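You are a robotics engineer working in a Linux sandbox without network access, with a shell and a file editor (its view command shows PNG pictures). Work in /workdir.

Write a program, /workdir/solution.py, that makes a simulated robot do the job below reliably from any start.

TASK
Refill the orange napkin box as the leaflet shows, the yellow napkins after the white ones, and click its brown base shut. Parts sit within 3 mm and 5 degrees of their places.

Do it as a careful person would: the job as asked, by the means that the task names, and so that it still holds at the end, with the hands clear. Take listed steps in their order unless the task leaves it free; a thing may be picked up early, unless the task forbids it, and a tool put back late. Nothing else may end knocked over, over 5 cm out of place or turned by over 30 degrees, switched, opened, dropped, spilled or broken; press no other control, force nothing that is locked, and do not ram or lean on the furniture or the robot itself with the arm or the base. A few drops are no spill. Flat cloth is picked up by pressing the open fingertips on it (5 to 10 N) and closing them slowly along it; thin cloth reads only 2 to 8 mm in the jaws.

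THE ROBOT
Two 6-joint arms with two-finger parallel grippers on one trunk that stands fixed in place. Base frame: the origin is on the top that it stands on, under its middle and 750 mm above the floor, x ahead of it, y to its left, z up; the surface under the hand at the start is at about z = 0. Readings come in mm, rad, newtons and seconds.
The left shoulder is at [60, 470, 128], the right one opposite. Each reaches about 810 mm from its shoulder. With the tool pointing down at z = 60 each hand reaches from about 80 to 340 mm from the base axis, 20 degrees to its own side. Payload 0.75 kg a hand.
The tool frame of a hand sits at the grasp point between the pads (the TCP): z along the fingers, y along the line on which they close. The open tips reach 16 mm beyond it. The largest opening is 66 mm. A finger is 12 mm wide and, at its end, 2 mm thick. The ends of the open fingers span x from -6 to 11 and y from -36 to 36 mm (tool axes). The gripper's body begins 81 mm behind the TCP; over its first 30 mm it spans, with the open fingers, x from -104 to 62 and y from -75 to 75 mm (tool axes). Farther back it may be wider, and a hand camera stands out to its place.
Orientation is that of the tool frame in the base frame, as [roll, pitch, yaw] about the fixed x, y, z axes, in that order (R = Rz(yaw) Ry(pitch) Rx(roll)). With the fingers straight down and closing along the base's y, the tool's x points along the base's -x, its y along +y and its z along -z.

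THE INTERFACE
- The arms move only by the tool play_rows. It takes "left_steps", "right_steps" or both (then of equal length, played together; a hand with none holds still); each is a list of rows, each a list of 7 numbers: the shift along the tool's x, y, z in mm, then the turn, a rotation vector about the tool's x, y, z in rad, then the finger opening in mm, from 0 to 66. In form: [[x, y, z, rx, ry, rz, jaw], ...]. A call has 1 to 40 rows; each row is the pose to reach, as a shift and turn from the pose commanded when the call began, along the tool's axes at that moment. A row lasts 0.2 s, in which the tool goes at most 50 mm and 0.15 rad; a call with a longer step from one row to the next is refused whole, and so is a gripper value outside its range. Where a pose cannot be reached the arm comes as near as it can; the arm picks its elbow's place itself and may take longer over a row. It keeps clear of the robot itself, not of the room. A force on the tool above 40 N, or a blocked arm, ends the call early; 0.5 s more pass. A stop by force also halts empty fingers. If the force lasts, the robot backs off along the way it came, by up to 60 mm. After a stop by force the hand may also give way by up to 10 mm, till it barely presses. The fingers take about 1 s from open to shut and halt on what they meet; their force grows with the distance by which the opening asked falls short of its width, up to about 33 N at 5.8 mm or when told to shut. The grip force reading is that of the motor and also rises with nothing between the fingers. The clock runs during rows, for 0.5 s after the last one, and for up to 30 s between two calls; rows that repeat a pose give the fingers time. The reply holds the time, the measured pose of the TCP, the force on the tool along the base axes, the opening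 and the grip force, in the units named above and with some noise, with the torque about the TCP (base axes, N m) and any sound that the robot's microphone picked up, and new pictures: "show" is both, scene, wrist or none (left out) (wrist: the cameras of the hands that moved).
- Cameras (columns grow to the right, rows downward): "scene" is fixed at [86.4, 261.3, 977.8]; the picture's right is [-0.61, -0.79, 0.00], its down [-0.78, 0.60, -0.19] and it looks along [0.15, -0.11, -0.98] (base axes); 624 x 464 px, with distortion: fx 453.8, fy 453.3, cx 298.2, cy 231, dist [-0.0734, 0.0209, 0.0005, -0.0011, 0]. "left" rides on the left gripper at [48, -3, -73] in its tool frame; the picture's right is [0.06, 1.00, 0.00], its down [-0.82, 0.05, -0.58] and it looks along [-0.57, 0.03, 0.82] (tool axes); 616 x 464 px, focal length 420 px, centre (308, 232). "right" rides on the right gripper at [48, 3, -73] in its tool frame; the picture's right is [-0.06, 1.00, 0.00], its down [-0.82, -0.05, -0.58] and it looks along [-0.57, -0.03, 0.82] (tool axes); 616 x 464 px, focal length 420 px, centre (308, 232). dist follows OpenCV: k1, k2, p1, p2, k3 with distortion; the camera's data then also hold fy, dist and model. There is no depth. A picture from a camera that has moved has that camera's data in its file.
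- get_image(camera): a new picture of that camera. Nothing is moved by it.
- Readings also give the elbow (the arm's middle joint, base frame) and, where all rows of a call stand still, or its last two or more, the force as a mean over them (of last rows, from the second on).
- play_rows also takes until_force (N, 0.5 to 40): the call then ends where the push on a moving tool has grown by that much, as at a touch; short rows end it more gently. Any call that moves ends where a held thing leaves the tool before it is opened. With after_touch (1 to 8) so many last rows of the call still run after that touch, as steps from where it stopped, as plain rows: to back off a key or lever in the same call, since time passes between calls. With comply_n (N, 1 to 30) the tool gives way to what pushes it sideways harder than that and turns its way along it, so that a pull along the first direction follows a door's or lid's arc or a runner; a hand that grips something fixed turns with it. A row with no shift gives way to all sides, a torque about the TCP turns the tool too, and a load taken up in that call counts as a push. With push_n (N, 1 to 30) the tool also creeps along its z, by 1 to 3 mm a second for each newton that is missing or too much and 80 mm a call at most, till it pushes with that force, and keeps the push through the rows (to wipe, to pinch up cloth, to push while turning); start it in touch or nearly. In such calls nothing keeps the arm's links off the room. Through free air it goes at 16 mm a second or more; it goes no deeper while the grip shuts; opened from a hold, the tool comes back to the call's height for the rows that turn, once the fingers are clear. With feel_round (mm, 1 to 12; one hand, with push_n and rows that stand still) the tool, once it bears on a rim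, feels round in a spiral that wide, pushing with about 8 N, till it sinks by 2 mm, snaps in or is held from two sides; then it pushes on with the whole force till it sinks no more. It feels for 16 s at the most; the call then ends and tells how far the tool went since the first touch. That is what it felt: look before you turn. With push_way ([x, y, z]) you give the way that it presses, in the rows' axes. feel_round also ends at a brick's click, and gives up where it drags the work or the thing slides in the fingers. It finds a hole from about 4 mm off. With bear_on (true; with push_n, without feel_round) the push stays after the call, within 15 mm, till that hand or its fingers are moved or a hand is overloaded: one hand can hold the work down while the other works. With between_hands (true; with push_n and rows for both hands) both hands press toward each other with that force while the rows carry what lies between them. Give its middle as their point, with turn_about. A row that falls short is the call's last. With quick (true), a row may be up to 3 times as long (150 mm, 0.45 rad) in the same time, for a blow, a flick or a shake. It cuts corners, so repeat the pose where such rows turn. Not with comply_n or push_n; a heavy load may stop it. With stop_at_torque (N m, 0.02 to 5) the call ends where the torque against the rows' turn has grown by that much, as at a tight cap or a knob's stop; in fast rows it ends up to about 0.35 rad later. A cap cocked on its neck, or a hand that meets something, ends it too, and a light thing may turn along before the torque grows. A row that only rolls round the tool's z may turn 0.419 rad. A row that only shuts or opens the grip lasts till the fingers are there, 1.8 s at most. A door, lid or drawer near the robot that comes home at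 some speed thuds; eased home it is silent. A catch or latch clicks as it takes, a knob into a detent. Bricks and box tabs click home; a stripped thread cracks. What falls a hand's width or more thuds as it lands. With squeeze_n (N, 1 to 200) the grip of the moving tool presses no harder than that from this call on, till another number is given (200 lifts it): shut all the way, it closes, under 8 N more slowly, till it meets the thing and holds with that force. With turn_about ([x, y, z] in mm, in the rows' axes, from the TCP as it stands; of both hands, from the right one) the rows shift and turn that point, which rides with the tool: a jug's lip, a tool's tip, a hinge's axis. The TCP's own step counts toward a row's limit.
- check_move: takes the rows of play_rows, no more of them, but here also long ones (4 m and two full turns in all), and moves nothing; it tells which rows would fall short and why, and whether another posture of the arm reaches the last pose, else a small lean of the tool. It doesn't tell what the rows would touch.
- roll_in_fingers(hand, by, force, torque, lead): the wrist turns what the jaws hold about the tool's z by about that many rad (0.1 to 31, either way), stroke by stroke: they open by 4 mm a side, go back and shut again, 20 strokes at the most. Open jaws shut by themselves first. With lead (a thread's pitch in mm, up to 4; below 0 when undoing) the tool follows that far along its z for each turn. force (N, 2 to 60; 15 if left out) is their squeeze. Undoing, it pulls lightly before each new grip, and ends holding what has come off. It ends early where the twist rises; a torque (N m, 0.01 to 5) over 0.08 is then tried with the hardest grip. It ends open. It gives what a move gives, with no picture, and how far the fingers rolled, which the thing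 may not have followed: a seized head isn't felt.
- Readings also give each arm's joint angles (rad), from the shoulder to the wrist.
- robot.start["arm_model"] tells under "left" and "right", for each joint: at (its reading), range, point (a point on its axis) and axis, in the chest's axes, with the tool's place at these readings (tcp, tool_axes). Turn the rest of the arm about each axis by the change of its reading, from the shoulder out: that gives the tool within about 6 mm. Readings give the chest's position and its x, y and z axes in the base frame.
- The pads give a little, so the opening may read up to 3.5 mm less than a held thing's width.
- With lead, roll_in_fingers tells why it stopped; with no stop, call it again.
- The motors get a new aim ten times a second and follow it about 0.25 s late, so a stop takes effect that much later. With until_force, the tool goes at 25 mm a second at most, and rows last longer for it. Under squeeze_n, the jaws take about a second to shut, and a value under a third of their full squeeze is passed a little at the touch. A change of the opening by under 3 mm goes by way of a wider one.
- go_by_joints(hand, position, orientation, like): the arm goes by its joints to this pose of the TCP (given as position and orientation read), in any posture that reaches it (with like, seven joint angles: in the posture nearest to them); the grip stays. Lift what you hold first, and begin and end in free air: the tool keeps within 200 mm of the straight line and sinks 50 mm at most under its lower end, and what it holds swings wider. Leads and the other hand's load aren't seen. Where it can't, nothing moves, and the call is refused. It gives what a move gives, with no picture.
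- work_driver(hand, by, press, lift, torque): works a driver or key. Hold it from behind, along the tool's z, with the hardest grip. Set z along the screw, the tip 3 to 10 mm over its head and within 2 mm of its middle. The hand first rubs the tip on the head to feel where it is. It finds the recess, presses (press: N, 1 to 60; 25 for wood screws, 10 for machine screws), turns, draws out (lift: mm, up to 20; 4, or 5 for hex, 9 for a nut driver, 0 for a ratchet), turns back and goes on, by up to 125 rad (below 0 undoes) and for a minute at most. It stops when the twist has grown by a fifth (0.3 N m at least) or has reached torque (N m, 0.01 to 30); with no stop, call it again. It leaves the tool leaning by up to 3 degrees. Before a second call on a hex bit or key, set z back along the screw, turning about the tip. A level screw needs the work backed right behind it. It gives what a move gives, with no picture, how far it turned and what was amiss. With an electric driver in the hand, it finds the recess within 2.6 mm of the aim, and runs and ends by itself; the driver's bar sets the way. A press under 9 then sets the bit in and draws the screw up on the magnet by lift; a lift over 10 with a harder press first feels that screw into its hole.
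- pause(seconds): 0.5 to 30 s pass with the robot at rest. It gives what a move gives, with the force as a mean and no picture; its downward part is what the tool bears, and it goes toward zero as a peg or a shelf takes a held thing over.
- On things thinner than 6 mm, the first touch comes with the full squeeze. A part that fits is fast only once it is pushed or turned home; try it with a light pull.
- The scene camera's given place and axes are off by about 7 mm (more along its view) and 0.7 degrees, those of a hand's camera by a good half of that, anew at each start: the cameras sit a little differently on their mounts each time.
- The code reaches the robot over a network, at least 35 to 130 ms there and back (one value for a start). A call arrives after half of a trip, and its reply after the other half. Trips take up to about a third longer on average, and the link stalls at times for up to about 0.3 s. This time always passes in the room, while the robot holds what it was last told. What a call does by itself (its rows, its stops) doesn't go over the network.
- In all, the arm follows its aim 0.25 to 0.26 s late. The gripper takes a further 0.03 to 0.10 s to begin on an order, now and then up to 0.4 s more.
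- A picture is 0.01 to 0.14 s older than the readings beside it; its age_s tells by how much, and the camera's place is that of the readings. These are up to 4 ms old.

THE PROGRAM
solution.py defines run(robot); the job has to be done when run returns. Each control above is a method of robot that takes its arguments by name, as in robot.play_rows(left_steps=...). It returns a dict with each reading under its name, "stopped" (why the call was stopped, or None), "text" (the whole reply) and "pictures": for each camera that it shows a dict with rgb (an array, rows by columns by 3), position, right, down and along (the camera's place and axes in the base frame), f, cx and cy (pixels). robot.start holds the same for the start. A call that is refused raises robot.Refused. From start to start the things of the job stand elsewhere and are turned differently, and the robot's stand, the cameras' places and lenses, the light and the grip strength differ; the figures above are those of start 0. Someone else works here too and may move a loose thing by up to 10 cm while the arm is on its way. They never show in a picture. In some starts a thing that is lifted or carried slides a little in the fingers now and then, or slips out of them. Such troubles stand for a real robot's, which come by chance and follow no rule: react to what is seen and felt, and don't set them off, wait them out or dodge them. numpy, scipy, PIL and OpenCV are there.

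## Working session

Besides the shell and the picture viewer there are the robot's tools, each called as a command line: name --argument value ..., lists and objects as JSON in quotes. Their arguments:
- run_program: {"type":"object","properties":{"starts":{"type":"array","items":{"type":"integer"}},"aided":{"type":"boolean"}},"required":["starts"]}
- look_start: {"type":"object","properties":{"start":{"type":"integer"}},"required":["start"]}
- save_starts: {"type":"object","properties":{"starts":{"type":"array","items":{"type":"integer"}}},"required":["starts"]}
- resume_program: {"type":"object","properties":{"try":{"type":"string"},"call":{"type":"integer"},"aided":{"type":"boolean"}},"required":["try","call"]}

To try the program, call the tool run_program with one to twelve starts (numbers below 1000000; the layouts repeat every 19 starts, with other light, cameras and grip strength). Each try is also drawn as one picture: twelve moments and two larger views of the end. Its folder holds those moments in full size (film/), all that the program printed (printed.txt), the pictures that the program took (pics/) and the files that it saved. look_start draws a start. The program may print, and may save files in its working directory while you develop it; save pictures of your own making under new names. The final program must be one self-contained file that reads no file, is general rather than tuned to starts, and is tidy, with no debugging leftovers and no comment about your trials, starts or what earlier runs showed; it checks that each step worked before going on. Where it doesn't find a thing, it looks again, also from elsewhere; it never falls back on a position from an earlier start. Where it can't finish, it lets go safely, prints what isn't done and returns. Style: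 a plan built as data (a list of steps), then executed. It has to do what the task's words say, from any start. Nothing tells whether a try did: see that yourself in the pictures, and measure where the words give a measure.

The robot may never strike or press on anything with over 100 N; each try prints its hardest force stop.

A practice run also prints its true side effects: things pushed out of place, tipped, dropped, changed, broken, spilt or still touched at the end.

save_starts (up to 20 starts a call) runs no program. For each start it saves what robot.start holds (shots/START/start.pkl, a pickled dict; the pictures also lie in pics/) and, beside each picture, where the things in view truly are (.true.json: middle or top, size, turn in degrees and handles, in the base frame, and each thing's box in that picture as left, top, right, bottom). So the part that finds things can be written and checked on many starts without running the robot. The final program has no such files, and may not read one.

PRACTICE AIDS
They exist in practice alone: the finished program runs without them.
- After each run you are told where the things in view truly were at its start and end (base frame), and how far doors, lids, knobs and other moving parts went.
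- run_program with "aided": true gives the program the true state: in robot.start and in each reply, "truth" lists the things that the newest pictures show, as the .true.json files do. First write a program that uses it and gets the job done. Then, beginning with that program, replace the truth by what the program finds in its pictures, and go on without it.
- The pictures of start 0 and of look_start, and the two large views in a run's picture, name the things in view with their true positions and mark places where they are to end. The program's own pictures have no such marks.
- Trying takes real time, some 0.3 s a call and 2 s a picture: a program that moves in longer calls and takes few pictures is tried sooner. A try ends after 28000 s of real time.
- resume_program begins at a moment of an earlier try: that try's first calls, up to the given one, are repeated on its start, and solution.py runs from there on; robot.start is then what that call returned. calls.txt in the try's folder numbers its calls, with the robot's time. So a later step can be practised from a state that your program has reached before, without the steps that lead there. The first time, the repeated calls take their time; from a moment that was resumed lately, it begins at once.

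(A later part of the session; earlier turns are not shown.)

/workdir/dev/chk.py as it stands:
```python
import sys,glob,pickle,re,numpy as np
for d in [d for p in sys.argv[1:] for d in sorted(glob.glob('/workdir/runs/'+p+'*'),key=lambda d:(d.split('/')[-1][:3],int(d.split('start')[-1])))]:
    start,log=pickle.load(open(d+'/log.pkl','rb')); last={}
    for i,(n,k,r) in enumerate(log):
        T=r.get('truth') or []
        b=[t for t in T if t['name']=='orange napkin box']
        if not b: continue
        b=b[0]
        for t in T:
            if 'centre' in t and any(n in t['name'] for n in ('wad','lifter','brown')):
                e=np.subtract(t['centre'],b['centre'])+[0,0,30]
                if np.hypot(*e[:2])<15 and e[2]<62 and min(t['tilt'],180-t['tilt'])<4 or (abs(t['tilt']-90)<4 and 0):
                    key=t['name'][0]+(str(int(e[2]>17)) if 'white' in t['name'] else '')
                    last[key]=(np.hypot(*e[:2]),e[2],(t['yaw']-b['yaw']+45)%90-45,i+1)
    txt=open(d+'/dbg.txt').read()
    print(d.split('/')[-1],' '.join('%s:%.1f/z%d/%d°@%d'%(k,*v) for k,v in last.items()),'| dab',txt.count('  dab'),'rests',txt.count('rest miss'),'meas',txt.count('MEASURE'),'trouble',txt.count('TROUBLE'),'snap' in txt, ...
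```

run_program --starts '[423,427,429,430,432,433,434,435,436,437,438,439]' --aided true

```text
start 423: the program ran to its end; ended at 394 s after 206 calls; force stops 0; side effects: none; picture: runs/031_start423/film.png
truly, at the start (base frame, mm): orange napkin box middle [261.0, -56.0, 30.0], turned -142.0 degrees; white napkin wad middle [252.0, 491.0, 61.0], turned -88.0 degrees; white napkin wad middle [253.0, 443.0, 61.0], turned -88.0 degrees; yellow napkin wad middle [256.0, 395.0, 61.0], turned -88.0 degrees; lifter plate middle [288.0, 303.0, 15.0], turned -53.0 degrees; brown snap base middle [268.0, 159.0, 36.0], turned -87.0 degrees; spray bottle trigger middle [553.0, -594.0, 225.0], turned to -0.0 degrees (shut 0.0, open 20.0); spray bottle middle [540.0, -560.0, 135.0], turned 110.0 degrees; sponge middle [510.0, -410.0, 16.0]; open paper napkin middle [290.0, -480.0, 1.0], its own corners [[193.0, -368.0, 0.0], [178.0, -577.0, 0.0], [387.0, -592.0, 0.0], [402.0, -383.0, 0.0]], 100% lying open; napkin box base middle [452.0, 464.0, 7.0], turned -84.0 degrees; refill board middle [261.0, 301.0, 19.0], turned -87.0 degrees; standing paper napkin middle [299.0, -240.0, 90.0], its own corners [[298.0, -208.0, 40.0], [303.0, -272.0, 40.0], [305.0, -282.0, 138.0], [292.0, -198.0, 138.0]], 8% lying open; pepper shaker middle [530.0, -270.0, 44.0], turned -90.0 degrees; full napkin box middle [300.0, -240.0, 35.0], turned -82.0 degrees; napkin box leaflet middle [485.0, 121.0, 133.0], turned -90.0 degrees
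truly, at the end (base frame, mm): orange napkin box middle [263.0, -55.0, 30.0], turned -142.0 degrees; lifter plate middle [264.0, -56.0, 51.0], turned -142.0 degrees; brown snap base middle [263.0, -55.0, 58.0], turned -52.0 degrees; standing paper napkin middle [299.0, -240.0, 90.0], its own corners [[298.0, -208.0, 40.0], [303.0, -272.0, 40.0], [305.0, -282.0, 138.0], [292.0, -198.0, 138.0]], 8% lying open; open paper napkin middle [290.0, -480.0, 1.0], its own corners [[193.0, -368.0, 0.0], [178.0, -577.0, 0.0], [387.0, -592.0, 0.0], [402.0, -383.0, 0.0]], 100% lying open; refill board middle [261.0, 301.0, 19.0], turned -87.0 degrees; full napkin box middle [300.0, -240.0, 35.0], turned -82.0 degrees; boxed napkin stack middle [300.0, -240.0, 22.0]; full napkin box base middle [300.0, -240.0, 7.0], turned -82.0 degrees; napkin box base middle [452.0, 464.0, 7.0], turned -84.0 degrees; spray bottle trigger middle [553.0, -594.0, 225.0], turned to -0.0 degrees (shut 0.0, open 20.0); sponge middle [510.0, -410.0, 16.0]; spray bottle middle [540.0, -560.0, 135.0], turned 110.0 degrees; napkin wrapper middle [238.0, 738.0, 19.0]; napkin stack middle [235.0, 746.0, 17.0]; pepper shaker middle [530.0, -270.0, 44.0], turned -90.0 degrees
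truly, parts that move: spray bottle trigger turns from 0 (shut) to 20 (open) degrees: -0 at the start, -0 to -0 on the way, -0 at the end
The box is refilled and its base is shut.

start 427: the program ran to its end; ended at 319 s after 179 calls; force stops 0; side effects: none; picture: runs/031_start427/film.png
truly, at the start (base frame, mm): orange napkin box middle [211.0, -47.0, 30.0], turned 10.0 degrees; white napkin wad middle [338.0, 472.0, 61.0], turned -96.0 degrees; white napkin wad middle [331.0, 424.0, 61.0], turned -96.0 degrees; yellow napkin wad middle [323.0, 377.0, 61.0], turned -96.0 degrees; lifter plate middle [234.0, 272.0, 15.0], turned 178.0 degrees; brown snap base middle [285.0, 144.0, 36.0], turned -99.0 degrees; open paper napkin middle [340.0, -480.0, 1.0], its own corners [[243.0, -368.0, 0.0], [228.0, -577.0, 0.0], [437.0, -592.0, 0.0], [452.0, -383.0, 0.0]], 100% lying open; spray bottle middle [590.0, -560.0, 135.0], turned 110.0 degrees; spray bottle trigger middle [603.0, -594.0, 225.0], turned to -0.0 degrees (shut 0.0, open 20.0); sponge middle [560.0, -410.0, 16.0]; standing paper napkin middle [349.0, -240.0, 90.0], its own corners [[348.0, -208.0, 40.0], [353.0, -272.0, 40.0], [355.0, -282.0, 138.0], [342.0, -198.0, 138.0]], 8% lying open; full napkin box middle [350.0, -240.0, 35.0], turned -82.0 degrees; boxed napkin stack middle [350.0, -240.0, 22.0]; napkin box base middle [496.0, 462.0, 7.0], turned -91.0 degrees; full napkin box base middle [350.0, -240.0, 7.0], turned -82.0 degrees; refill board middle [308.0, 284.0, 19.0], turned -99.0 degrees
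truly, at the end (base frame, mm): orange napkin box middle [211.0, -47.0, 30.0], turned 9.0 degrees; brown snap base middle [211.0, -47.0, 58.0], turned -171.0 degrees; standing paper napkin middle [349.0, -240.0, 90.0], its own corners [[348.0, -208.0, 40.0], [353.0, -272.0, 40.0], [355.0, -282.0, 138.0], [342.0, -198.0, 138.0]], 8% lying open; open paper napkin middle [340.0, -480.0, 1.0], its own corners [[243.0, -368.0, 0.0], [228.0, -577.0, 0.0], [437.0, -592.0, 0.0], [452.0, -383.0, 0.0]], 100% lying open; refill board middle [308.0, 284.0, 19.0], turned -99.0 degrees; full napkin box middle [350.0, -240.0, 35.0], turned -82.0 degrees; boxed napkin stack middle [350.0, -240.0, 22.0]; full napkin box base middle [350.0, -240.0, 7.0], turned -82.0 degrees; napkin box base middle [496.0, 462.0, 7.0], turned -91.0 degrees; napkin wrapper middle [288.0, 738.0, 19.0]; napkin stack middle [285.0, 746.0, 17.0]; spray bottle trigger middle [603.0, -594.0, 225.0], turned to -0.0 degrees (shut 0.0, open 20.0); sponge middle [560.0, -410.0, 16.0]; spray bottle middle [590.0, -560.0, 135.0], turned 110.0 degrees; pepper shaker middle [580.0, -270.0, 44.0], turned -90.0 degrees
truly, parts that move: spray bottle trigger turns from 0 (shut) to 20 (open) degrees: -0 at the start, -0 to -0 on the way, -0 at the end
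The box is refilled and its base is shut.

start 429: the program ran to its end; ended at 394 s after 221 calls; force stops 0; side effects: none; picture: runs/031_start429/film.png
truly, at the start (base frame, mm): orange napkin box middle [175.0, -116.0, 30.0], turned -84.0 degrees; white napkin wad middle [249.0, 435.0, 61.0], turned -83.0 degrees; white napkin wad middle [253.0, 387.0, 61.0], turned -83.0 degrees; yellow napkin wad middle [257.0, 339.0, 61.0], turned -83.0 degrees; lifter plate middle [193.0, 239.0, 15.0], turned 128.0 degrees; brown snap base middle [275.0, 104.0, 36.0], turned -86.0 degrees; spray bottle trigger middle [553.0, -644.0, 225.0], turned to -0.0 degrees (shut 0.0, open 20.0); spray bottle middle [540.0, -610.0, 135.0], turned 110.0 degrees; standing paper napkin middle [299.0, -290.0, 90.0], its own corners [[298.0, -258.0, 40.0], [303.0, -322.0, 40.0], [305.0, -332.0, 138.0], [292.0, -248.0, 138.0]], 8% lying open; sponge middle [510.0, -460.0, 16.0]; open paper napkin middle [290.0, -530.0, 1.0], its own corners [[193.0, -418.0, 0.0], [178.0, -627.0, 0.0], [387.0, -642.0, 0.0], [402.0, -433.0, 0.0]], 100% lying open; full napkin box middle [300.0, -290.0, 35.0], turned -82.0 degrees; pepper shaker middle [530.0, -320.0, 44.0], turned -90.0 degrees; napkin box base middle [452.0, 376.0, 7.0], turned -86.0 degrees; refill board middle [264.0, 246.0, 19.0], turned -86.0 degrees; boxed napkin stack middle [300.0, -290.0, 22.0]
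truly, at the end (base frame, mm): orange napkin box middle [174.0, -116.0, 30.0], turned -84.0 degrees; lifter plate middle [174.0, -115.0, 51.0], turned -174.0 degrees; brown snap base middle [174.0, -116.0, 58.0], turned -84.0 degrees; standing paper napkin middle [299.0, -290.0, 90.0], its own corners [[298.0, -258.0, 40.0], [303.0, -322.0, 40.0], [305.0, -332.0, 138.0], [292.0, -248.0, 138.0]], 8% lying open; full napkin box middle [300.0, -290.0, 35.0], turned -82.0 degrees; open paper napkin middle [290.0, -530.0, 1.0], its own corners [[193.0, -418.0, 0.0], [178.0, -627.0, 0.0], [387.0, -642.0, 0.0], [402.0, -433.0, 0.0]], 100% lying open; boxed napkin stack middle [300.0, -290.0, 22.0]; full napkin box base middle [300.0, -290.0, 7.0], turned -82.0 degrees; refill board middle [264.0, 246.0, 19.0], turned -86.0 degrees; napkin box base middle [452.0, 376.0, 7.0], turned -86.0 degrees; napkin wrapper middle [238.0, 688.0, 19.0]; napkin stack middle [235.0, 696.0, 17.0]; sponge middle [510.0, -460.0, 16.0]; spray bottle trigger middle [553.0, -644.0, 225.0], turned to -0.0 degrees (shut 0.0, open 20.0); pepper shaker middle [530.0, -320.0, 44.0], turned -90.0 degrees; spray bottle middle [540.0, -610.0, 135.0], turned 110.0 degrees
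truly, parts that move: spray bottle trigger turns from 0 (shut) to 20 (open) degrees: -0 at the start, -0 to -0 on the way, -0 at the end
set the brown base on the box: the left arm was stopped: stopped (left hand): the held thing left the tool; the commanded pose is now the measured one
The box is refilled and its base is shut.

start 430: the program ran to its end; ended at 579 s after 285 calls; force stops 0; side effects: none; picture: runs/031_start430/film.png
truly, at the start (base frame, mm): orange napkin box middle [229.0, -112.0, 30.0], turned 59.0 degrees; white napkin wad middle [289.0, 416.0, 61.0], turned -93.0 degrees; white napkin wad middle [285.0, 368.0, 61.0], turned -93.0 degrees; yellow napkin wad middle [280.0, 320.0, 61.0], turned -93.0 degrees; lifter plate middle [213.0, 227.0, 15.0], turned 144.0 degrees; brown snap base middle [259.0, 85.0, 36.0], turned -95.0 degrees; sponge middle [510.0, -460.0, 16.0]; spray bottle middle [540.0, -610.0, 135.0], turned 110.0 degrees; standing paper napkin middle [299.0, -290.0, 90.0], its own corners [[298.0, -258.0, 40.0], [303.0, -322.0, 40.0], [305.0, -332.0, 138.0], [292.0, -248.0, 138.0]], 8% lying open; spray bottle trigger middle [553.0, -644.0, 225.0], turned to -0.0 degrees (shut 0.0, open 20.0); open paper napkin middle [290.0, -530.0, 1.0], its own corners [[193.0, -418.0, 0.0], [178.0, -627.0, 0.0], [387.0, -642.0, 0.0], [402.0, -433.0, 0.0]], 100% lying open; full napkin box middle [300.0, -290.0, 35.0], turned -82.0 degrees; pepper shaker middle [530.0, -320.0, 44.0], turned -90.0 degrees; boxed napkin stack middle [300.0, -290.0, 22.0]; full napkin box base middle [300.0, -290.0, 7.0], turned -82.0 degrees; refill board middle [272.0, 226.0, 19.0], turned -95.0 degrees
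truly, at the end (base frame, mm): orange napkin box middle [232.0, -115.0, 30.0], turned 60.0 degrees; lifter plate middle [231.0, -114.0, 51.0], turned 60.0 degrees; brown snap base middle [232.0, -115.0, 58.0], turned -120.0 degrees; standing paper napkin middle [299.0, -290.0, 90.0], its own corners [[298.0, -258.0, 40.0], [303.0, -322.0, 40.0], [305.0, -332.0, 138.0], [292.0, -248.0, 138.0]], 8% lying open; full napkin box middle [300.0, -290.0, 35.0], turned -82.0 degrees; boxed napkin stack middle [300.0, -290.0, 22.0]; open paper napkin middle [290.0, -530.0, 1.0], its own corners [[193.0, -418.0, 0.0], [178.0, -627.0, 0.0], [387.0, -642.0, 0.0], [402.0, -433.0, 0.0]], 100% lying open; full napkin box base middle [300.0, -290.0, 7.0], turned -82.0 degrees; napkin box base middle [452.0, 424.0, 7.0], turned -91.0 degrees; refill board middle [272.0, 227.0, 19.0], turned -95.0 degrees; napkin wrapper middle [238.0, 688.0, 19.0]; napkin stack middle [235.0, 696.0, 17.0]; sponge middle [510.0, -460.0, 16.0]; pepper shaker middle [530.0, -320.0, 44.0], turned -90.0 degrees; spray bottle trigger middle [553.0, -644.0, 225.0], turned to -0.0 degrees (shut 0.0, open 20.0); spray bottle middle [540.0, -610.0, 135.0], turned 110.0 degrees
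truly, parts that move: spray bottle trigger turns from 0 (shut) to 20 (open) degrees: -0 at the start, -0 to -0 on the way, -0 at the end
lay the lifter plate on the wads: the lifter plate does not lie flat in the middle of the box
The box is refilled and its base is shut.

start 432: the program ran to its end; ended at 371 s after 202 calls; force stops 0; side effects: none; picture: runs/031_start432/film.png
truly, at the start (base frame, mm): orange napkin box middle [339.0, -72.0, 30.0], turned 67.0 degrees; white napkin wad middle [317.0, 455.0, 61.0], turned -90.0 degrees; white napkin wad middle [318.0, 407.0, 61.0], turned -90.0 degrees; yellow napkin wad middle [318.0, 359.0, 61.0], turned -90.0 degrees; lifter plate middle [341.0, 245.0, 15.0], turned 143.0 degrees; brown snap base middle [321.0, 123.0, 36.0], turned -89.0 degrees; standing paper napkin middle [349.0, -240.0, 90.0], its own corners [[348.0, -208.0, 40.0], [353.0, -272.0, 40.0], [355.0, -282.0, 138.0], [342.0, -198.0, 138.0]], 8% lying open; refill board middle [320.0, 265.0, 19.0], turned -89.0 degrees; full napkin box middle [350.0, -240.0, 35.0], turned -82.0 degrees; napkin box leaflet middle [537.0, 100.0, 133.0], turned -89.0 degrees; full napkin box base middle [350.0, -240.0, 7.0], turned -82.0 degrees; napkin box base middle [489.0, 540.0, 7.0], turned -110.0 degrees; salt shaker middle [570.0, -200.0, 44.0], turned -90.0 degrees; napkin box middle [627.0, 463.0, 30.0], turned -117.0 degrees; pepper shaker middle [580.0, -270.0, 44.0], turned -90.0 degrees
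truly, at the end (base frame, mm): orange napkin box middle [341.0, -74.0, 30.0], turned 68.0 degrees; lifter plate middle [343.0, -74.0, 51.0], turned 159.0 degrees; brown snap base middle [341.0, -74.0, 58.0], turned -112.0 degrees; standing paper napkin middle [349.0, -240.0, 90.0], its own corners [[348.0, -208.0, 40.0], [353.0, -272.0, 40.0], [355.0, -282.0, 138.0], [342.0, -198.0, 138.0]], 8% lying open; open paper napkin middle [340.0, -480.0, 1.0], its own corners [[243.0, -368.0, 0.0], [228.0, -577.0, 0.0], [437.0, -592.0, 0.0], [452.0, -383.0, 0.0]], 100% lying open; full napkin box middle [350.0, -240.0, 35.0], turned -82.0 degrees; refill board middle [320.0, 265.0, 19.0], turned -89.0 degrees; boxed napkin stack middle [350.0, -240.0, 22.0]; full napkin box base middle [350.0, -240.0, 7.0], turned -82.0 degrees; napkin box base middle [489.0, 540.0, 7.0], turned -110.0 degrees; napkin wrapper middle [288.0, 738.0, 19.0]; napkin stack middle [285.0, 746.0, 17.0]; sponge middle [560.0, -410.0, 16.0]; spray bottle middle [590.0, -560.0, 135.0], turned 110.0 degrees; pepper shaker middle [580.0, -270.0, 44.0], turned -90.0 degrees
The box is refilled and its base is shut.

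start 433: the program ran to its end; ended at 360 s after 193 calls; force stops 0; side effects: none; picture: runs/031_start433/film.png
truly, at the start (base frame, mm): orange napkin box middle [254.0, -29.0, 30.0], turned -100.0 degrees; white napkin wad middle [325.0, 481.0, 61.0], turned -93.0 degrees; white napkin wad middle [323.0, 433.0, 61.0], turned -93.0 degrees; yellow napkin wad middle [321.0, 385.0, 61.0], turned -93.0 degrees; lifter plate middle [337.0, 293.0, 15.0], turned -66.0 degrees; brown snap base middle [313.0, 150.0, 36.0], turned -92.0 degrees; open paper napkin middle [340.0, -480.0, 1.0], its own corners [[243.0, -368.0, 0.0], [228.0, -577.0, 0.0], [437.0, -592.0, 0.0], [452.0, -383.0, 0.0]], 100% lying open; spray bottle middle [590.0, -560.0, 135.0], turned 110.0 degrees; spray bottle trigger middle [603.0, -594.0, 225.0], turned to -0.0 degrees (shut 0.0, open 20.0); sponge middle [560.0, -410.0, 16.0]; standing paper napkin middle [349.0, -240.0, 90.0], its own corners [[348.0, -208.0, 40.0], [353.0, -272.0, 40.0], [355.0, -282.0, 138.0], [342.0, -198.0, 138.0]], 8% lying open; full napkin box middle [350.0, -240.0, 35.0], turned -82.0 degrees; boxed napkin stack middle [350.0, -240.0, 22.0]; full napkin box base middle [350.0, -240.0, 7.0], turned -82.0 degrees; pepper shaker middle [580.0, -270.0, 44.0], turned -90.0 degrees; refill board middle [318.0, 291.0, 19.0], turned -92.0 degrees
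truly, at the end (base frame, mm): orange napkin box middle [257.0, -30.0, 30.0], turned -98.0 degrees; lifter plate middle [257.0, -30.0, 51.0], turned -98.0 degrees; brown snap base middle [257.0, -30.0, 58.0], turned -98.0 degrees; standing paper napkin middle [349.0, -240.0, 90.0], its own corners [[348.0, -208.0, 40.0], [353.0, -272.0, 40.0], [355.0, -282.0, 138.0], [342.0, -198.0, 138.0]], 8% lying open; open paper napkin middle [340.0, -480.0, 1.0], its own corners [[243.0, -368.0, 0.0], [228.0, -577.0, 0.0], [437.0, -592.0, 0.0], [452.0, -383.0, 0.0]], 100% lying open; refill board middle [318.0, 291.0, 19.0], turned -92.0 degrees; full napkin box middle [350.0, -240.0, 35.0], turned -82.0 degrees; boxed napkin stack middle [350.0, -240.0, 22.0]; full napkin box base middle [350.0, -240.0, 7.0], turned -82.0 degrees; napkin box base middle [495.0, 433.0, 7.0], turned -86.0 degrees; spray bottle trigger middle [603.0, -594.0, 225.0], turned to -0.0 degrees (shut 0.0, open 20.0); napkin wrapper middle [288.0, 738.0, 19.0]; sponge middle [560.0, -410.0, 16.0]; spray bottle middle [590.0, -560.0, 135.0], turned 110.0 degrees; pepper shaker middle [580.0, -270.0, 44.0], turned -90.0 degrees
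truly, parts that move: spray bottle trigger turns from 0 (shut) to 20 (open) degrees: -0 at the start, -0 to -0 on the way, -0 at the end
The box is refilled and its base is shut.

start 434: the program ran to its end; ended at 368 s after 205 calls; force stops 0; side effects: none; picture: runs/031_start434/film.png
truly, at the start (base frame, mm): orange napkin box middle [334.0, -40.0, 30.0], turned -82.0 degrees; white napkin wad middle [325.0, 484.0, 61.0], turned -92.0 degrees; white napkin wad middle [322.0, 436.0, 61.0], turned -92.0 degrees; yellow napkin wad middle [319.0, 389.0, 61.0], turned -92.0 degrees; lifter plate middle [275.0, 283.0, 15.0], turned -80.0 degrees; brown snap base middle [303.0, 153.0, 36.0], turned -94.0 degrees; open paper napkin middle [340.0, -480.0, 1.0], its own corners [[243.0, -368.0, 0.0], [228.0, -577.0, 0.0], [437.0, -592.0, 0.0], [452.0, -383.0, 0.0]], 100% lying open; spray bottle middle [590.0, -560.0, 135.0], turned 110.0 degrees; spray bottle trigger middle [603.0, -594.0, 225.0], turned to -0.0 degrees (shut 0.0, open 20.0); sponge middle [560.0, -410.0, 16.0]; standing paper napkin middle [349.0, -240.0, 90.0], its own corners [[348.0, -208.0, 40.0], [353.0, -272.0, 40.0], [355.0, -282.0, 138.0], [342.0, -198.0, 138.0]], 8% lying open; full napkin box middle [350.0, -240.0, 35.0], turned -82.0 degrees; napkin box base middle [474.0, 459.0, 7.0], turned -87.0 degrees; boxed napkin stack middle [350.0, -240.0, 22.0]; refill board middle [312.0, 295.0, 19.0], turned -94.0 degrees; full napkin box base middle [350.0, -240.0, 7.0], turned -82.0 degrees
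truly, at the end (base frame, mm): orange napkin box middle [337.0, -41.0, 30.0], turned -82.0 degrees; lifter plate middle [337.0, -40.0, 51.0], turned -82.0 degrees; brown snap base middle [337.0, -41.0, 58.0], turned -82.0 degrees; standing paper napkin middle [349.0, -240.0, 90.0], its own corners [[348.0, -208.0, 40.0], [353.0, -272.0, 40.0], [355.0, -282.0, 138.0], [342.0, -198.0, 138.0]], 8% lying open; open paper napkin middle [340.0, -480.0, 1.0], its own corners [[243.0, -368.0, 0.0], [228.0, -577.0, 0.0], [437.0, -592.0, 0.0], [452.0, -383.0, 0.0]], 100% lying open; refill board middle [312.0, 295.0, 19.0], turned -94.0 degrees; full napkin box middle [350.0, -240.0, 35.0], turned -82.0 degrees; boxed napkin stack middle [350.0, -240.0, 22.0]; full napkin box base middle [350.0, -240.0, 7.0], turned -82.0 degrees; napkin box base middle [474.0, 459.0, 7.0], turned -87.0 degrees; spray bottle trigger middle [603.0, -594.0, 225.0], turned to -0.0 degrees (shut 0.0, open 20.0); napkin wrapper middle [288.0, 738.0, 19.0]; sponge middle [560.0, -410.0, 16.0]; napkin stack middle [285.0, 746.0, 17.0]; spray bottle middle [590.0, -560.0, 135.0], turned 110.0 degrees; pepper shaker middle [580.0, -270.0, 44.0], turned -90.0 degrees
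truly, parts that move: spray bottle trigger turns from 0 (shut) to 20 (open) degrees: -0 at the start, -0 to -0 on the way, -0 at the end
The box is refilled and its base is shut.

start 435: the program ran to its end; ended at 401 s after 220 calls; force stops 0; side effects: none; picture: runs/031_start435/film.png
truly, at the start (base frame, mm): orange napkin box middle [224.0, -131.0, 30.0], turned 79.0 degrees; white napkin wad middle [285.0, 410.0, 61.0], turned -93.0 degrees; white napkin wad middle [283.0, 362.0, 61.0], turned -93.0 degrees; yellow napkin wad middle [281.0, 314.0, 61.0], turned -93.0 degrees; lifter plate middle [278.0, 199.0, 15.0], turned -108.0 degrees; brown snap base middle [270.0, 78.0, 36.0], turned -93.0 degrees; napkin box leaflet middle [503.0, 24.0, 133.0], turned -90.0 degrees; standing paper napkin middle [299.0, -290.0, 90.0], its own corners [[298.0, -258.0, 40.0], [303.0, -322.0, 40.0], [305.0, -332.0, 138.0], [292.0, -248.0, 138.0]], 8% lying open; napkin box base middle [443.0, 370.0, 7.0], turned -87.0 degrees; refill board middle [277.0, 220.0, 19.0], turned -93.0 degrees; full napkin box middle [300.0, -290.0, 35.0], turned -82.0 degrees; boxed napkin stack middle [300.0, -290.0, 22.0]; salt shaker middle [520.0, -250.0, 44.0], turned -90.0 degrees; full napkin box base middle [300.0, -290.0, 7.0], turned -82.0 degrees; napkin box middle [601.0, 353.0, 30.0], turned -94.0 degrees
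truly, at the end (base frame, mm): orange napkin box middle [224.0, -131.0, 30.0], turned 79.0 degrees; lifter plate middle [224.0, -131.0, 51.0], turned -101.0 degrees; brown snap base middle [224.0, -131.0, 58.0], turned -101.0 degrees; standing paper napkin middle [299.0, -290.0, 90.0], its own corners [[298.0, -258.0, 40.0], [303.0, -322.0, 40.0], [305.0, -332.0, 138.0], [292.0, -248.0, 138.0]], 8% lying open; full napkin box middle [300.0, -290.0, 35.0], turned -82.0 degrees; boxed napkin stack middle [300.0, -290.0, 22.0]; open paper napkin middle [290.0, -530.0, 1.0], its own corners [[193.0, -418.0, 0.0], [178.0, -627.0, 0.0], [387.0, -642.0, 0.0], [402.0, -433.0, 0.0]], 100% lying open; full napkin box base middle [300.0, -290.0, 7.0], turned -82.0 degrees; napkin box base middle [443.0, 370.0, 7.0], turned -87.0 degrees; refill board middle [277.0, 220.0, 19.0], turned -93.0 degrees; napkin wrapper middle [238.0, 688.0, 19.0]; napkin stack middle [235.0, 696.0, 17.0]; sponge middle [510.0, -460.0, 16.0]; pepper shaker middle [530.0, -320.0, 44.0], turned -90.0 degrees; spray bottle middle [540.0, -610.0, 135.0], turned 110.0 degrees; salt shaker middle [520.0, -250.0, 44.0], turned -90.0 degrees
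The box is refilled and its base is shut.

start 436: the program ran to its end; ended at 374 s after 202 calls; force stops 0; side effects: none; picture: runs/031_start436/film.png
truly, at the start (base frame, mm): orange napkin box middle [268.0, -55.0, 30.0], turned -38.0 degrees; white napkin wad middle [327.0, 476.0, 61.0], turned -94.0 degrees; white napkin wad middle [324.0, 428.0, 61.0], turned -94.0 degrees; yellow napkin wad middle [322.0, 380.0, 61.0], turned -94.0 degrees; lifter plate middle [340.0, 259.0, 15.0], turned 68.0 degrees; brown snap base middle [310.0, 144.0, 36.0], turned -93.0 degrees; open paper napkin middle [340.0, -480.0, 1.0], its own corners [[243.0, -368.0, 0.0], [228.0, -577.0, 0.0], [437.0, -592.0, 0.0], [452.0, -383.0, 0.0]], 100% lying open; spray bottle middle [590.0, -560.0, 135.0], turned 110.0 degrees; spray bottle trigger middle [603.0, -594.0, 225.0], turned to -0.0 degrees (shut 0.0, open 20.0); sponge middle [560.0, -410.0, 16.0]; standing paper napkin middle [349.0, -240.0, 90.0], its own corners [[348.0, -208.0, 40.0], [353.0, -272.0, 40.0], [355.0, -282.0, 138.0], [342.0, -198.0, 138.0]], 8% lying open; full napkin box middle [350.0, -240.0, 35.0], turned -82.0 degrees; full napkin box base middle [350.0, -240.0, 7.0], turned -82.0 degrees; pepper shaker middle [580.0, -270.0, 44.0], turned -90.0 degrees; refill board middle [317.0, 286.0, 19.0], turned -93.0 degrees; napkin box base middle [490.0, 471.0, 7.0], turned -93.0 degrees
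truly, at the end (base frame, mm): orange napkin box middle [270.0, -54.0, 30.0], turned -37.0 degrees; brown snap base middle [270.0, -54.0, 58.0], turned -127.0 degrees; standing paper napkin middle [349.0, -240.0, 90.0], its own corners [[348.0, -208.0, 40.0], [353.0, -272.0, 40.0], [355.0, -282.0, 138.0], [342.0, -198.0, 138.0]], 8% lying open; open paper napkin middle [340.0, -480.0, 1.0], its own corners [[243.0, -368.0, 0.0], [228.0, -577.0, 0.0], [437.0, -592.0, 0.0], [452.0, -383.0, 0.0]], 100% lying open; refill board middle [317.0, 286.0, 19.0], turned -93.0 degrees; full napkin box middle [350.0, -240.0, 35.0], turned -82.0 degrees; boxed napkin stack middle [350.0, -240.0, 22.0]; full napkin box base middle [350.0, -240.0, 7.0], turned -82.0 degrees; napkin box base middle [490.0, 471.0, 7.0], turned -93.0 degrees; napkin wrapper middle [288.0, 738.0, 19.0]; spray bottle trigger middle [603.0, -594.0, 225.0], turned to -0.0 degrees (shut 0.0, open 20.0); napkin stack middle [285.0, 746.0, 17.0]; sponge middle [560.0, -410.0, 16.0]; spray bottle middle [590.0, -560.0, 135.0], turned 110.0 degrees; pepper shaker middle [580.0, -270.0, 44.0], turned -90.0 degrees
truly, parts that move: spray bottle trigger turns from 0 (shut) to 20 (open) degrees: -0 at the start, -0 to -0 on the way, -0 at the end
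The box is refilled and its base is shut.

start 437: the program ran to its end; ended at 415 s after 224 calls; force stops 0; side effects: none; picture: runs/031_start437/film.png
truly, at the start (base frame, mm): orange napkin box middle [305.0, -72.0, 30.0], turned -120.0 degrees; white napkin wad middle [334.0, 484.0, 61.0], turned -90.0 degrees; white napkin wad middle [333.0, 436.0, 61.0], turned -90.0 degrees; yellow napkin wad middle [332.0, 388.0, 61.0], turned -90.0 degrees; lifter plate middle [297.0, 307.0, 15.0], turned -174.0 degrees; brown snap base middle [326.0, 152.0, 36.0], turned -91.0 degrees; open paper napkin middle [340.0, -480.0, 1.0], its own corners [[243.0, -368.0, 0.0], [228.0, -577.0, 0.0], [437.0, -592.0, 0.0], [452.0, -383.0, 0.0]], 100% lying open; spray bottle middle [590.0, -560.0, 135.0], turned 110.0 degrees; spray bottle trigger middle [603.0, -594.0, 225.0], turned to -0.0 degrees (shut 0.0, open 20.0); sponge middle [560.0, -410.0, 16.0]; standing paper napkin middle [349.0, -240.0, 90.0], its own corners [[348.0, -208.0, 40.0], [353.0, -272.0, 40.0], [355.0, -282.0, 138.0], [342.0, -198.0, 138.0]], 8% lying open; full napkin box middle [350.0, -240.0, 35.0], turned -82.0 degrees; boxed napkin stack middle [350.0, -240.0, 22.0]; full napkin box base middle [350.0, -240.0, 7.0], turned -82.0 degrees; refill board middle [330.0, 294.0, 19.0], turned -91.0 degrees; pepper shaker middle [580.0, -270.0, 44.0], turned -90.0 degrees
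truly, at the end (base frame, mm): orange napkin box middle [307.0, -77.0, 30.0], turned -117.0 degrees; lifter plate middle [306.0, -76.0, 51.0], turned 153.0 degrees; brown snap base middle [307.0, -77.0, 58.0], turned -117.0 degrees; standing paper napkin middle [349.0, -240.0, 90.0], its own corners [[348.0, -208.0, 40.0], [353.0, -272.0, 40.0], [355.0, -282.0, 138.0], [342.0, -198.0, 138.0]], 8% lying open; open paper napkin middle [340.0, -480.0, 1.0], its own corners [[243.0, -368.0, 0.0], [228.0, -577.0, 0.0], [437.0, -592.0, 0.0], [452.0, -383.0, 0.0]], 100% lying open; refill board middle [330.0, 294.0, 19.0], turned -91.0 degrees; full napkin box middle [350.0, -240.0, 35.0], turned -82.0 degrees; boxed napkin stack middle [350.0, -240.0, 22.0]; full napkin box base middle [350.0, -240.0, 7.0], turned -82.0 degrees; napkin box base middle [504.0, 435.0, 7.0], turned -88.0 degrees; spray bottle trigger middle [603.0, -594.0, 225.0], turned to -0.0 degrees (shut 0.0, open 20.0); napkin wrapper middle [288.0, 738.0, 19.0]; sponge middle [560.0, -410.0, 16.0]; spray bottle middle [590.0, -560.0, 135.0], turned 110.0 degrees; pepper shaker middle [580.0, -270.0, 44.0], turned -90.0 degrees
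truly, parts that move: spray bottle trigger turns from 0 (shut) to 20 (open) degrees: -0 at the start, -0 to -0 on the way, -0 at the end
The box is refilled and its base is shut.

start 438: the program ran to its end; ended at 420 s after 238 calls; force stops 0; side effects: none; picture: runs/031_start438/film.png
truly, at the start (base frame, mm): orange napkin box middle [273.0, -48.0, 30.0], turned -103.0 degrees; white napkin wad middle [271.0, 496.0, 61.0], turned -95.0 degrees; white napkin wad middle [269.0, 448.0, 61.0], turned -94.0 degrees; yellow napkin wad middle [265.0, 400.0, 61.0], turned -94.0 degrees; lifter plate middle [290.0, 279.0, 15.0], turned 156.0 degrees; brown snap base middle [252.0, 165.0, 36.0], turned -93.0 degrees; spray bottle trigger middle [553.0, -594.0, 225.0], turned to -0.0 degrees (shut 0.0, open 20.0); spray bottle middle [540.0, -560.0, 135.0], turned 110.0 degrees; sponge middle [510.0, -410.0, 16.0]; open paper napkin middle [290.0, -480.0, 1.0], its own corners [[193.0, -368.0, 0.0], [178.0, -577.0, 0.0], [387.0, -592.0, 0.0], [402.0, -383.0, 0.0]], 100% lying open; refill board middle [260.0, 306.0, 19.0], turned -93.0 degrees; standing paper napkin middle [299.0, -240.0, 90.0], its own corners [[298.0, -208.0, 40.0], [303.0, -272.0, 40.0], [305.0, -282.0, 138.0], [292.0, -198.0, 138.0]], 8% lying open; napkin box base middle [442.0, 490.0, 7.0], turned -98.0 degrees; pepper shaker middle [530.0, -270.0, 44.0], turned -90.0 degrees; full napkin box middle [300.0, -240.0, 35.0], turned -82.0 degrees; full napkin box base middle [300.0, -240.0, 7.0], turned -82.0 degrees
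truly, at the end (base frame, mm): orange napkin box middle [274.0, -47.0, 30.0], turned -103.0 degrees; lifter plate middle [274.0, -46.0, 51.0], turned 166.0 degrees; brown snap base middle [274.0, -47.0, 58.0], turned -103.0 degrees; standing paper napkin middle [299.0, -240.0, 90.0], its own corners [[298.0, -208.0, 40.0], [303.0, -272.0, 40.0], [305.0, -282.0, 138.0], [292.0, -198.0, 138.0]], 8% lying open; open paper napkin middle [290.0, -480.0, 1.0], its own corners [[193.0, -368.0, 0.0], [178.0, -577.0, 0.0], [387.0, -592.0, 0.0], [402.0, -383.0, 0.0]], 100% lying open; refill board middle [260.0, 306.0, 19.0], turned -93.0 degrees; full napkin box middle [300.0, -240.0, 35.0], turned -82.0 degrees; boxed napkin stack middle [300.0, -240.0, 22.0]; napkin box base middle [442.0, 490.0, 7.0], turned -98.0 degrees; full napkin box base middle [300.0, -240.0, 7.0], turned -82.0 degrees; spray bottle middle [540.0, -560.0, 135.0], turned 110.0 degrees; sponge middle [510.0, -410.0, 16.0]; napkin wrapper middle [238.0, 738.0, 19.0]; napkin stack middle [235.0, 746.0, 17.0]; pepper shaker middle [530.0, -270.0, 44.0], turned -90.0 degrees; napkin box middle [593.0, 443.0, 30.0], turned -105.0 degrees
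truly, parts that move: spray bottle trigger turns from 0 (shut) to 20 (open) degrees: -0 at the start, -0 to -0 on the way, -0 at the end
lay the lifter plate on the wads: the left arm was stopped: stopped in row 13 (left hand): the held thing left the tool; the commanded pose is now the measured one
The box is refilled and its base is shut.

start 439: the program ran to its end; ended at 351 s after 190 calls; force stops 0; side effects: none; picture: runs/031_start439/film.png
truly, at the start (base frame, mm): orange napkin box middle [208.0, -71.0, 30.0], turned -144.0 degrees; white napkin wad middle [261.0, 454.0, 61.0], turned -89.0 degrees; white napkin wad middle [260.0, 407.0, 61.0], turned -89.0 degrees; yellow napkin wad middle [260.0, 359.0, 61.0], turned -89.0 degrees; lifter plate middle [240.0, 270.0, 15.0], turned -68.0 degrees; brown snap base middle [260.0, 123.0, 36.0], turned -90.0 degrees; spray bottle trigger middle [553.0, -594.0, 225.0], turned to -0.0 degrees (shut 0.0, open 20.0); spray bottle middle [540.0, -560.0, 135.0], turned 110.0 degrees; sponge middle [510.0, -410.0, 16.0]; open paper napkin middle [290.0, -480.0, 1.0], its own corners [[193.0, -368.0, 0.0], [178.0, -577.0, 0.0], [387.0, -592.0, 0.0], [402.0, -383.0, 0.0]], 100% lying open; standing paper napkin middle [299.0, -240.0, 90.0], its own corners [[298.0, -208.0, 40.0], [303.0, -272.0, 40.0], [305.0, -282.0, 138.0], [292.0, -198.0, 138.0]], 8% lying open; pepper shaker middle [530.0, -270.0, 44.0], turned -90.0 degrees; full napkin box middle [300.0, -240.0, 35.0], turned -82.0 degrees; boxed napkin stack middle [300.0, -240.0, 22.0]; full napkin box base middle [300.0, -240.0, 7.0], turned -82.0 degrees; salt shaker middle [520.0, -200.0, 44.0], turned -90.0 degrees
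truly, at the end (base frame, mm): orange napkin box middle [209.0, -70.0, 30.0], turned -144.0 degrees; lifter plate middle [209.0, -69.0, 51.0], turned -144.0 degrees; brown snap base middle [209.0, -70.0, 58.0], turned -54.0 degrees; standing paper napkin middle [299.0, -240.0, 90.0], its own corners [[298.0, -208.0, 40.0], [303.0, -272.0, 40.0], [305.0, -282.0, 138.0], [292.0, -198.0, 138.0]], 8% lying open; open paper napkin middle [290.0, -480.0, 1.0], its own corners [[193.0, -368.0, 0.0], [178.0, -577.0, 0.0], [387.0, -592.0, 0.0], [402.0, -383.0, 0.0]], 100% lying open; full napkin box middle [300.0, -240.0, 35.0], turned -82.0 degrees; refill board middle [260.0, 265.0, 19.0], turned -90.0 degrees; boxed napkin stack middle [300.0, -240.0, 22.0]; napkin box base middle [431.0, 471.0, 7.0], turned -95.0 degrees; full napkin box base middle [300.0, -240.0, 7.0], turned -82.0 degrees; spray bottle trigger middle [553.0, -594.0, 225.0], turned to -0.0 degrees (shut 0.0, open 20.0); sponge middle [510.0, -410.0, 16.0]; spray bottle middle [540.0, -560.0, 135.0], turned 110.0 degrees; napkin wrapper middle [238.0, 738.0, 19.0]; pepper shaker middle [530.0, -270.0, 44.0], turned -90.0 degrees; napkin box middle [586.0, 434.0, 30.0], turned -101.0 degrees
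truly, parts that move: spray bottle trigger turns from 0 (shut) to 20 (open) degrees: -0 at the start, -0 to -0 on the way, -0 at the end
The box is refilled and its base is shut.
```

```bash
cd /workdir; export OMP_NUM_THREADS=1 OPENBLAS_NUM_THREADS=1; python3 dev/chk.py 031; python3 dev/off.py 031; awk 'length>120{print FILENAME": "FNR": "length}' src/*.py; wc -l src/*.py
```

```text
031_start423 w0:1.0/z9/0°@205 w1:0.0/z23/0°@205 y:1.0/z37/0°@205 l:1.4/z51/0°@205 b:0.0/z58/0°@205 | dab 2 rests 5 meas 9 trouble 0 True False
031_start427 w0:0.0/z9/1°@179 w1:1.0/z23/1°@179 y:1.0/z37/-1°@179 l:1.4/z51/1°@179 b:0.0/z58/0°@179 | dab 1 rests 5 meas 7 trouble 0 True False
031_start429 w0:2.2/z9/1°@221 w1:2.0/z23/0°@221 y:2.2/z37/0°@221 l:1.0/z51/0°@221 b:0.0/z58/0°@221 | dab 2 rests 5 meas 9 trouble 1 True False
031_start430 w0:1.4/z9/0°@285 w1:0.0/z23/0°@285 y:0.0/z37/0°@285 l:1.4/z51/0°@285 b:0.0/z58/0°@285 | dab 3 rests 8 meas 19 trouble 1 True False
031_start432 w0:1.4/z9/0°@202 w1:0.0/z23/0°@202 y:1.0/z37/-1°@202 l:2.0/z51/1°@202 b:0.0/z58/0°@202 | dab 2 rests 6 meas 9 trouble 0 True False
031_start433 w0:1.4/z9/-1°@193 w1:2.0/z23/0°@193 y:1.0/z37/-1°@193 l:0.0/z51/0°@193 b:0.0/z58/0°@193 | dab 2 rests 6 meas 8 trouble 0 True False
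031_start434 w0:2.2/z9/0°@205 w1:2.2/z23/0°@205 y:2.0/z37/0°@205 l:1.0/z51/0°@205 b:0.0/z58/0°@205 | dab 3 rests 8 meas 9 trouble 0 True False
031_start435 w0:1.0/z9/1°@220 w1:0.0/z23/0°@220 y:2.2/z37/0°@220 l:0.0/z51/0°@220 b:0.0/z58/0°@220 | dab 4 rests 8 meas 10 trouble 0 True False
031_start436 w0:2.2/z9/0°@202 w1:2.8/z23/0°@202 y:2.2/z37/0°@202 l:1.0/z51/0°@202 b:0.0/z58/0°@202 | dab 3 rests 7 meas 9 trouble 0 True False
031_start437 w0:2.0/z9/0°@224 w1:1.0/z23/1°@224 y:1.0/z37/-1°@224 l:1.4/z51/0°@224 b:0.0/z58/0°@224 | dab 2 rests 7 meas 11 trouble 0 True False
031_start438 w0:1.0/z9/0°@238 w1:1.4/z23/-1°@238 y:1.4/z37/-1°@238 l:1.0/z51/-1°@238 b:0.0/z58/0°@238 | dab 2 rests 8 meas 10 trouble 1 True False
031_start439 w0:2.2/z9/1°@189 w1:1.4/z23/0°@189 y:1.0/z37/-1°@189 l:1.0/z51/0°@189 b:0.0/z58/0°@189 | dab 2 rests 5 meas 8 trouble 0 True False
w0 first 11 mean [-2.52  0.21] sd [0.36 0.51]
w0 second 11 mean [-0.99  0.07] sd [0.97 0.75]
w0 yellow 11 mean [-0.96  0.2 ] sd [0.85 0.6 ]
w0 lifter 11 mean [-0.85  0.61] sd [0.71 0.84]
w0 brown 11 mean [-0.71  0.49] sd [0.82 0.99]
w0 click 11 mean [-0.42  0.78] sd [0.85 0.99]
   measure-truth [-0.05  0.29] [0.1 0. ]
w1 second 11 mean [-0.54 -0.32] sd [0.79 0.  ]
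w1 yellow 11 mean [-0.67 -0.3 ] sd [1.26 0.03]
w1 lifter 11 mean [-0.5  -0.32] sd [1.25 0.61]
w1 brown 11 mean [-0.32 -0.08] sd [0.97 0.89]
w1 click 11 mean [-0.4   0.07] sd [0.98 0.99]
   measure-truth [-0.14  0.03] [0. 0.]
y yellow 11 mean [-1.14  0.59] sd [0.59 0.55]
y lifter 11 mean [-0.86  0.67] sd [0.75 0.52]
y brown 11 mean [-0.95  0.63] sd [0.9  0.54]
y click 11 mean [-0.74  0.84] sd [0.85 0.37]
   measure-truth [ 0.13 -0.15] [0. 0.]
l lifter 11 mean [-0.08  0.11] sd [0.81 0.52]
l brown 11 mean [-0.06 -0.07] sd [0.65 0.49]
l click 11 mean [-0.17  0.06] sd [0.7  0.71]
   measure-truth [ 0.01 -0.12] [0.12 0.  ]
src/50_job.py: 146: 124
src/50_job.py: 169: 133
src/50_job.py: 319: 121
src/60_parts.py: 175: 124
  110 src/10_geometry.py
  285 src/20_vision.py
   58 src/30_things.py
  291 src/40_arm.py
   83 src/45_routes.py
  367 src/50_job.py
  259 src/60_parts.py
   49 src/70_plan.py
 1502 total
```

```bash
cd /workdir; cat runs/031_start430/printed.txt | tail -30; grep -n -i "lifter" runs/031_start430/dbg.txt | head -80
```

```text
lay the lifter plate on the wads: the lifter plate does not lie flat in the middle of the box
The box is refilled and its base is shut.
164:[128] STEP lay the lifter plate on the wads
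176:[138] lifter 0.86 146.84 [ 3.7 -2.4  2.2] [-0.6 -0.5 -0.1]
198:[156]    truth lifter plate rel [-2.  2. 51.] yaw 0.0 tilt 0 box [230.0, -111.0, 30.0] 59.0
213:[167]    truth lifter plate rel [ 3. -2. 51.] yaw 0.0 tilt 0 box [230.0, -112.0, 30.0] 59.0
225:[175]    truth lifter plate rel [ 3. -1. 51.] yaw 0.0 tilt 0 box [230.0, -112.0, 30.0] 59.0
237:[183]    truth lifter plate rel [ 2. -1. 51.] yaw 0.0 tilt 0 box [230.0, -112.0, 30.0] 59.0
249:[191]    truth lifter plate rel [ 2. -1. 51.] yaw 0.0 tilt 0 box [230.0, -112.0, 30.0] 59.0
261:[199]    truth lifter plate rel [ 2. -1. 51.] yaw 0.0 tilt 0 box [230.0, -112.0, 30.0] 59.0
262:[199] TROUBLE the lifter plate does not lie flat in the middle of the box
272:[206] STEP lay the lifter plate on the wads
281:[210]    truth lifter plate rel [ 2. -1. 51.] yaw 0.0 tilt 0 box [230.0, -112.0, 30.0] 59.0
286:[211]    truth lifter plate rel [ 2. -1. 51.] yaw 0.0 tilt 0 box [230.0, -112.0, 30.0] 59.0
298:[219]    truth lifter plate rel [-1.  2. 51.] yaw 0.0 tilt 0 box [230.0, -112.0, 30.0] 59.0
310:[227]    truth lifter plate rel [-1.  2. 51.] yaw 0.0 tilt 0 box [230.0, -112.0, 30.0] 59.0
322:[235]    truth lifter plate rel [ 0.  1. 51.] yaw 0.0 tilt 0 box [230.0, -112.0, 30.0] 59.0
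328:[239]    truth lifter plate rel [ 0.  1. 51.] yaw 0.0 tilt 0 box [230.0, -112.0, 30.0] 59.0
363:[269]    truth lifter plate rel [-1.  1. 51.] yaw 0.0 tilt 0 box [232.0, -115.0, 30.0] 60.0
382:[281]    truth lifter plate rel [-1.  1. 51.] yaw 0.0 tilt 0 box [232.0, -115.0, 30.0] 60.0
```

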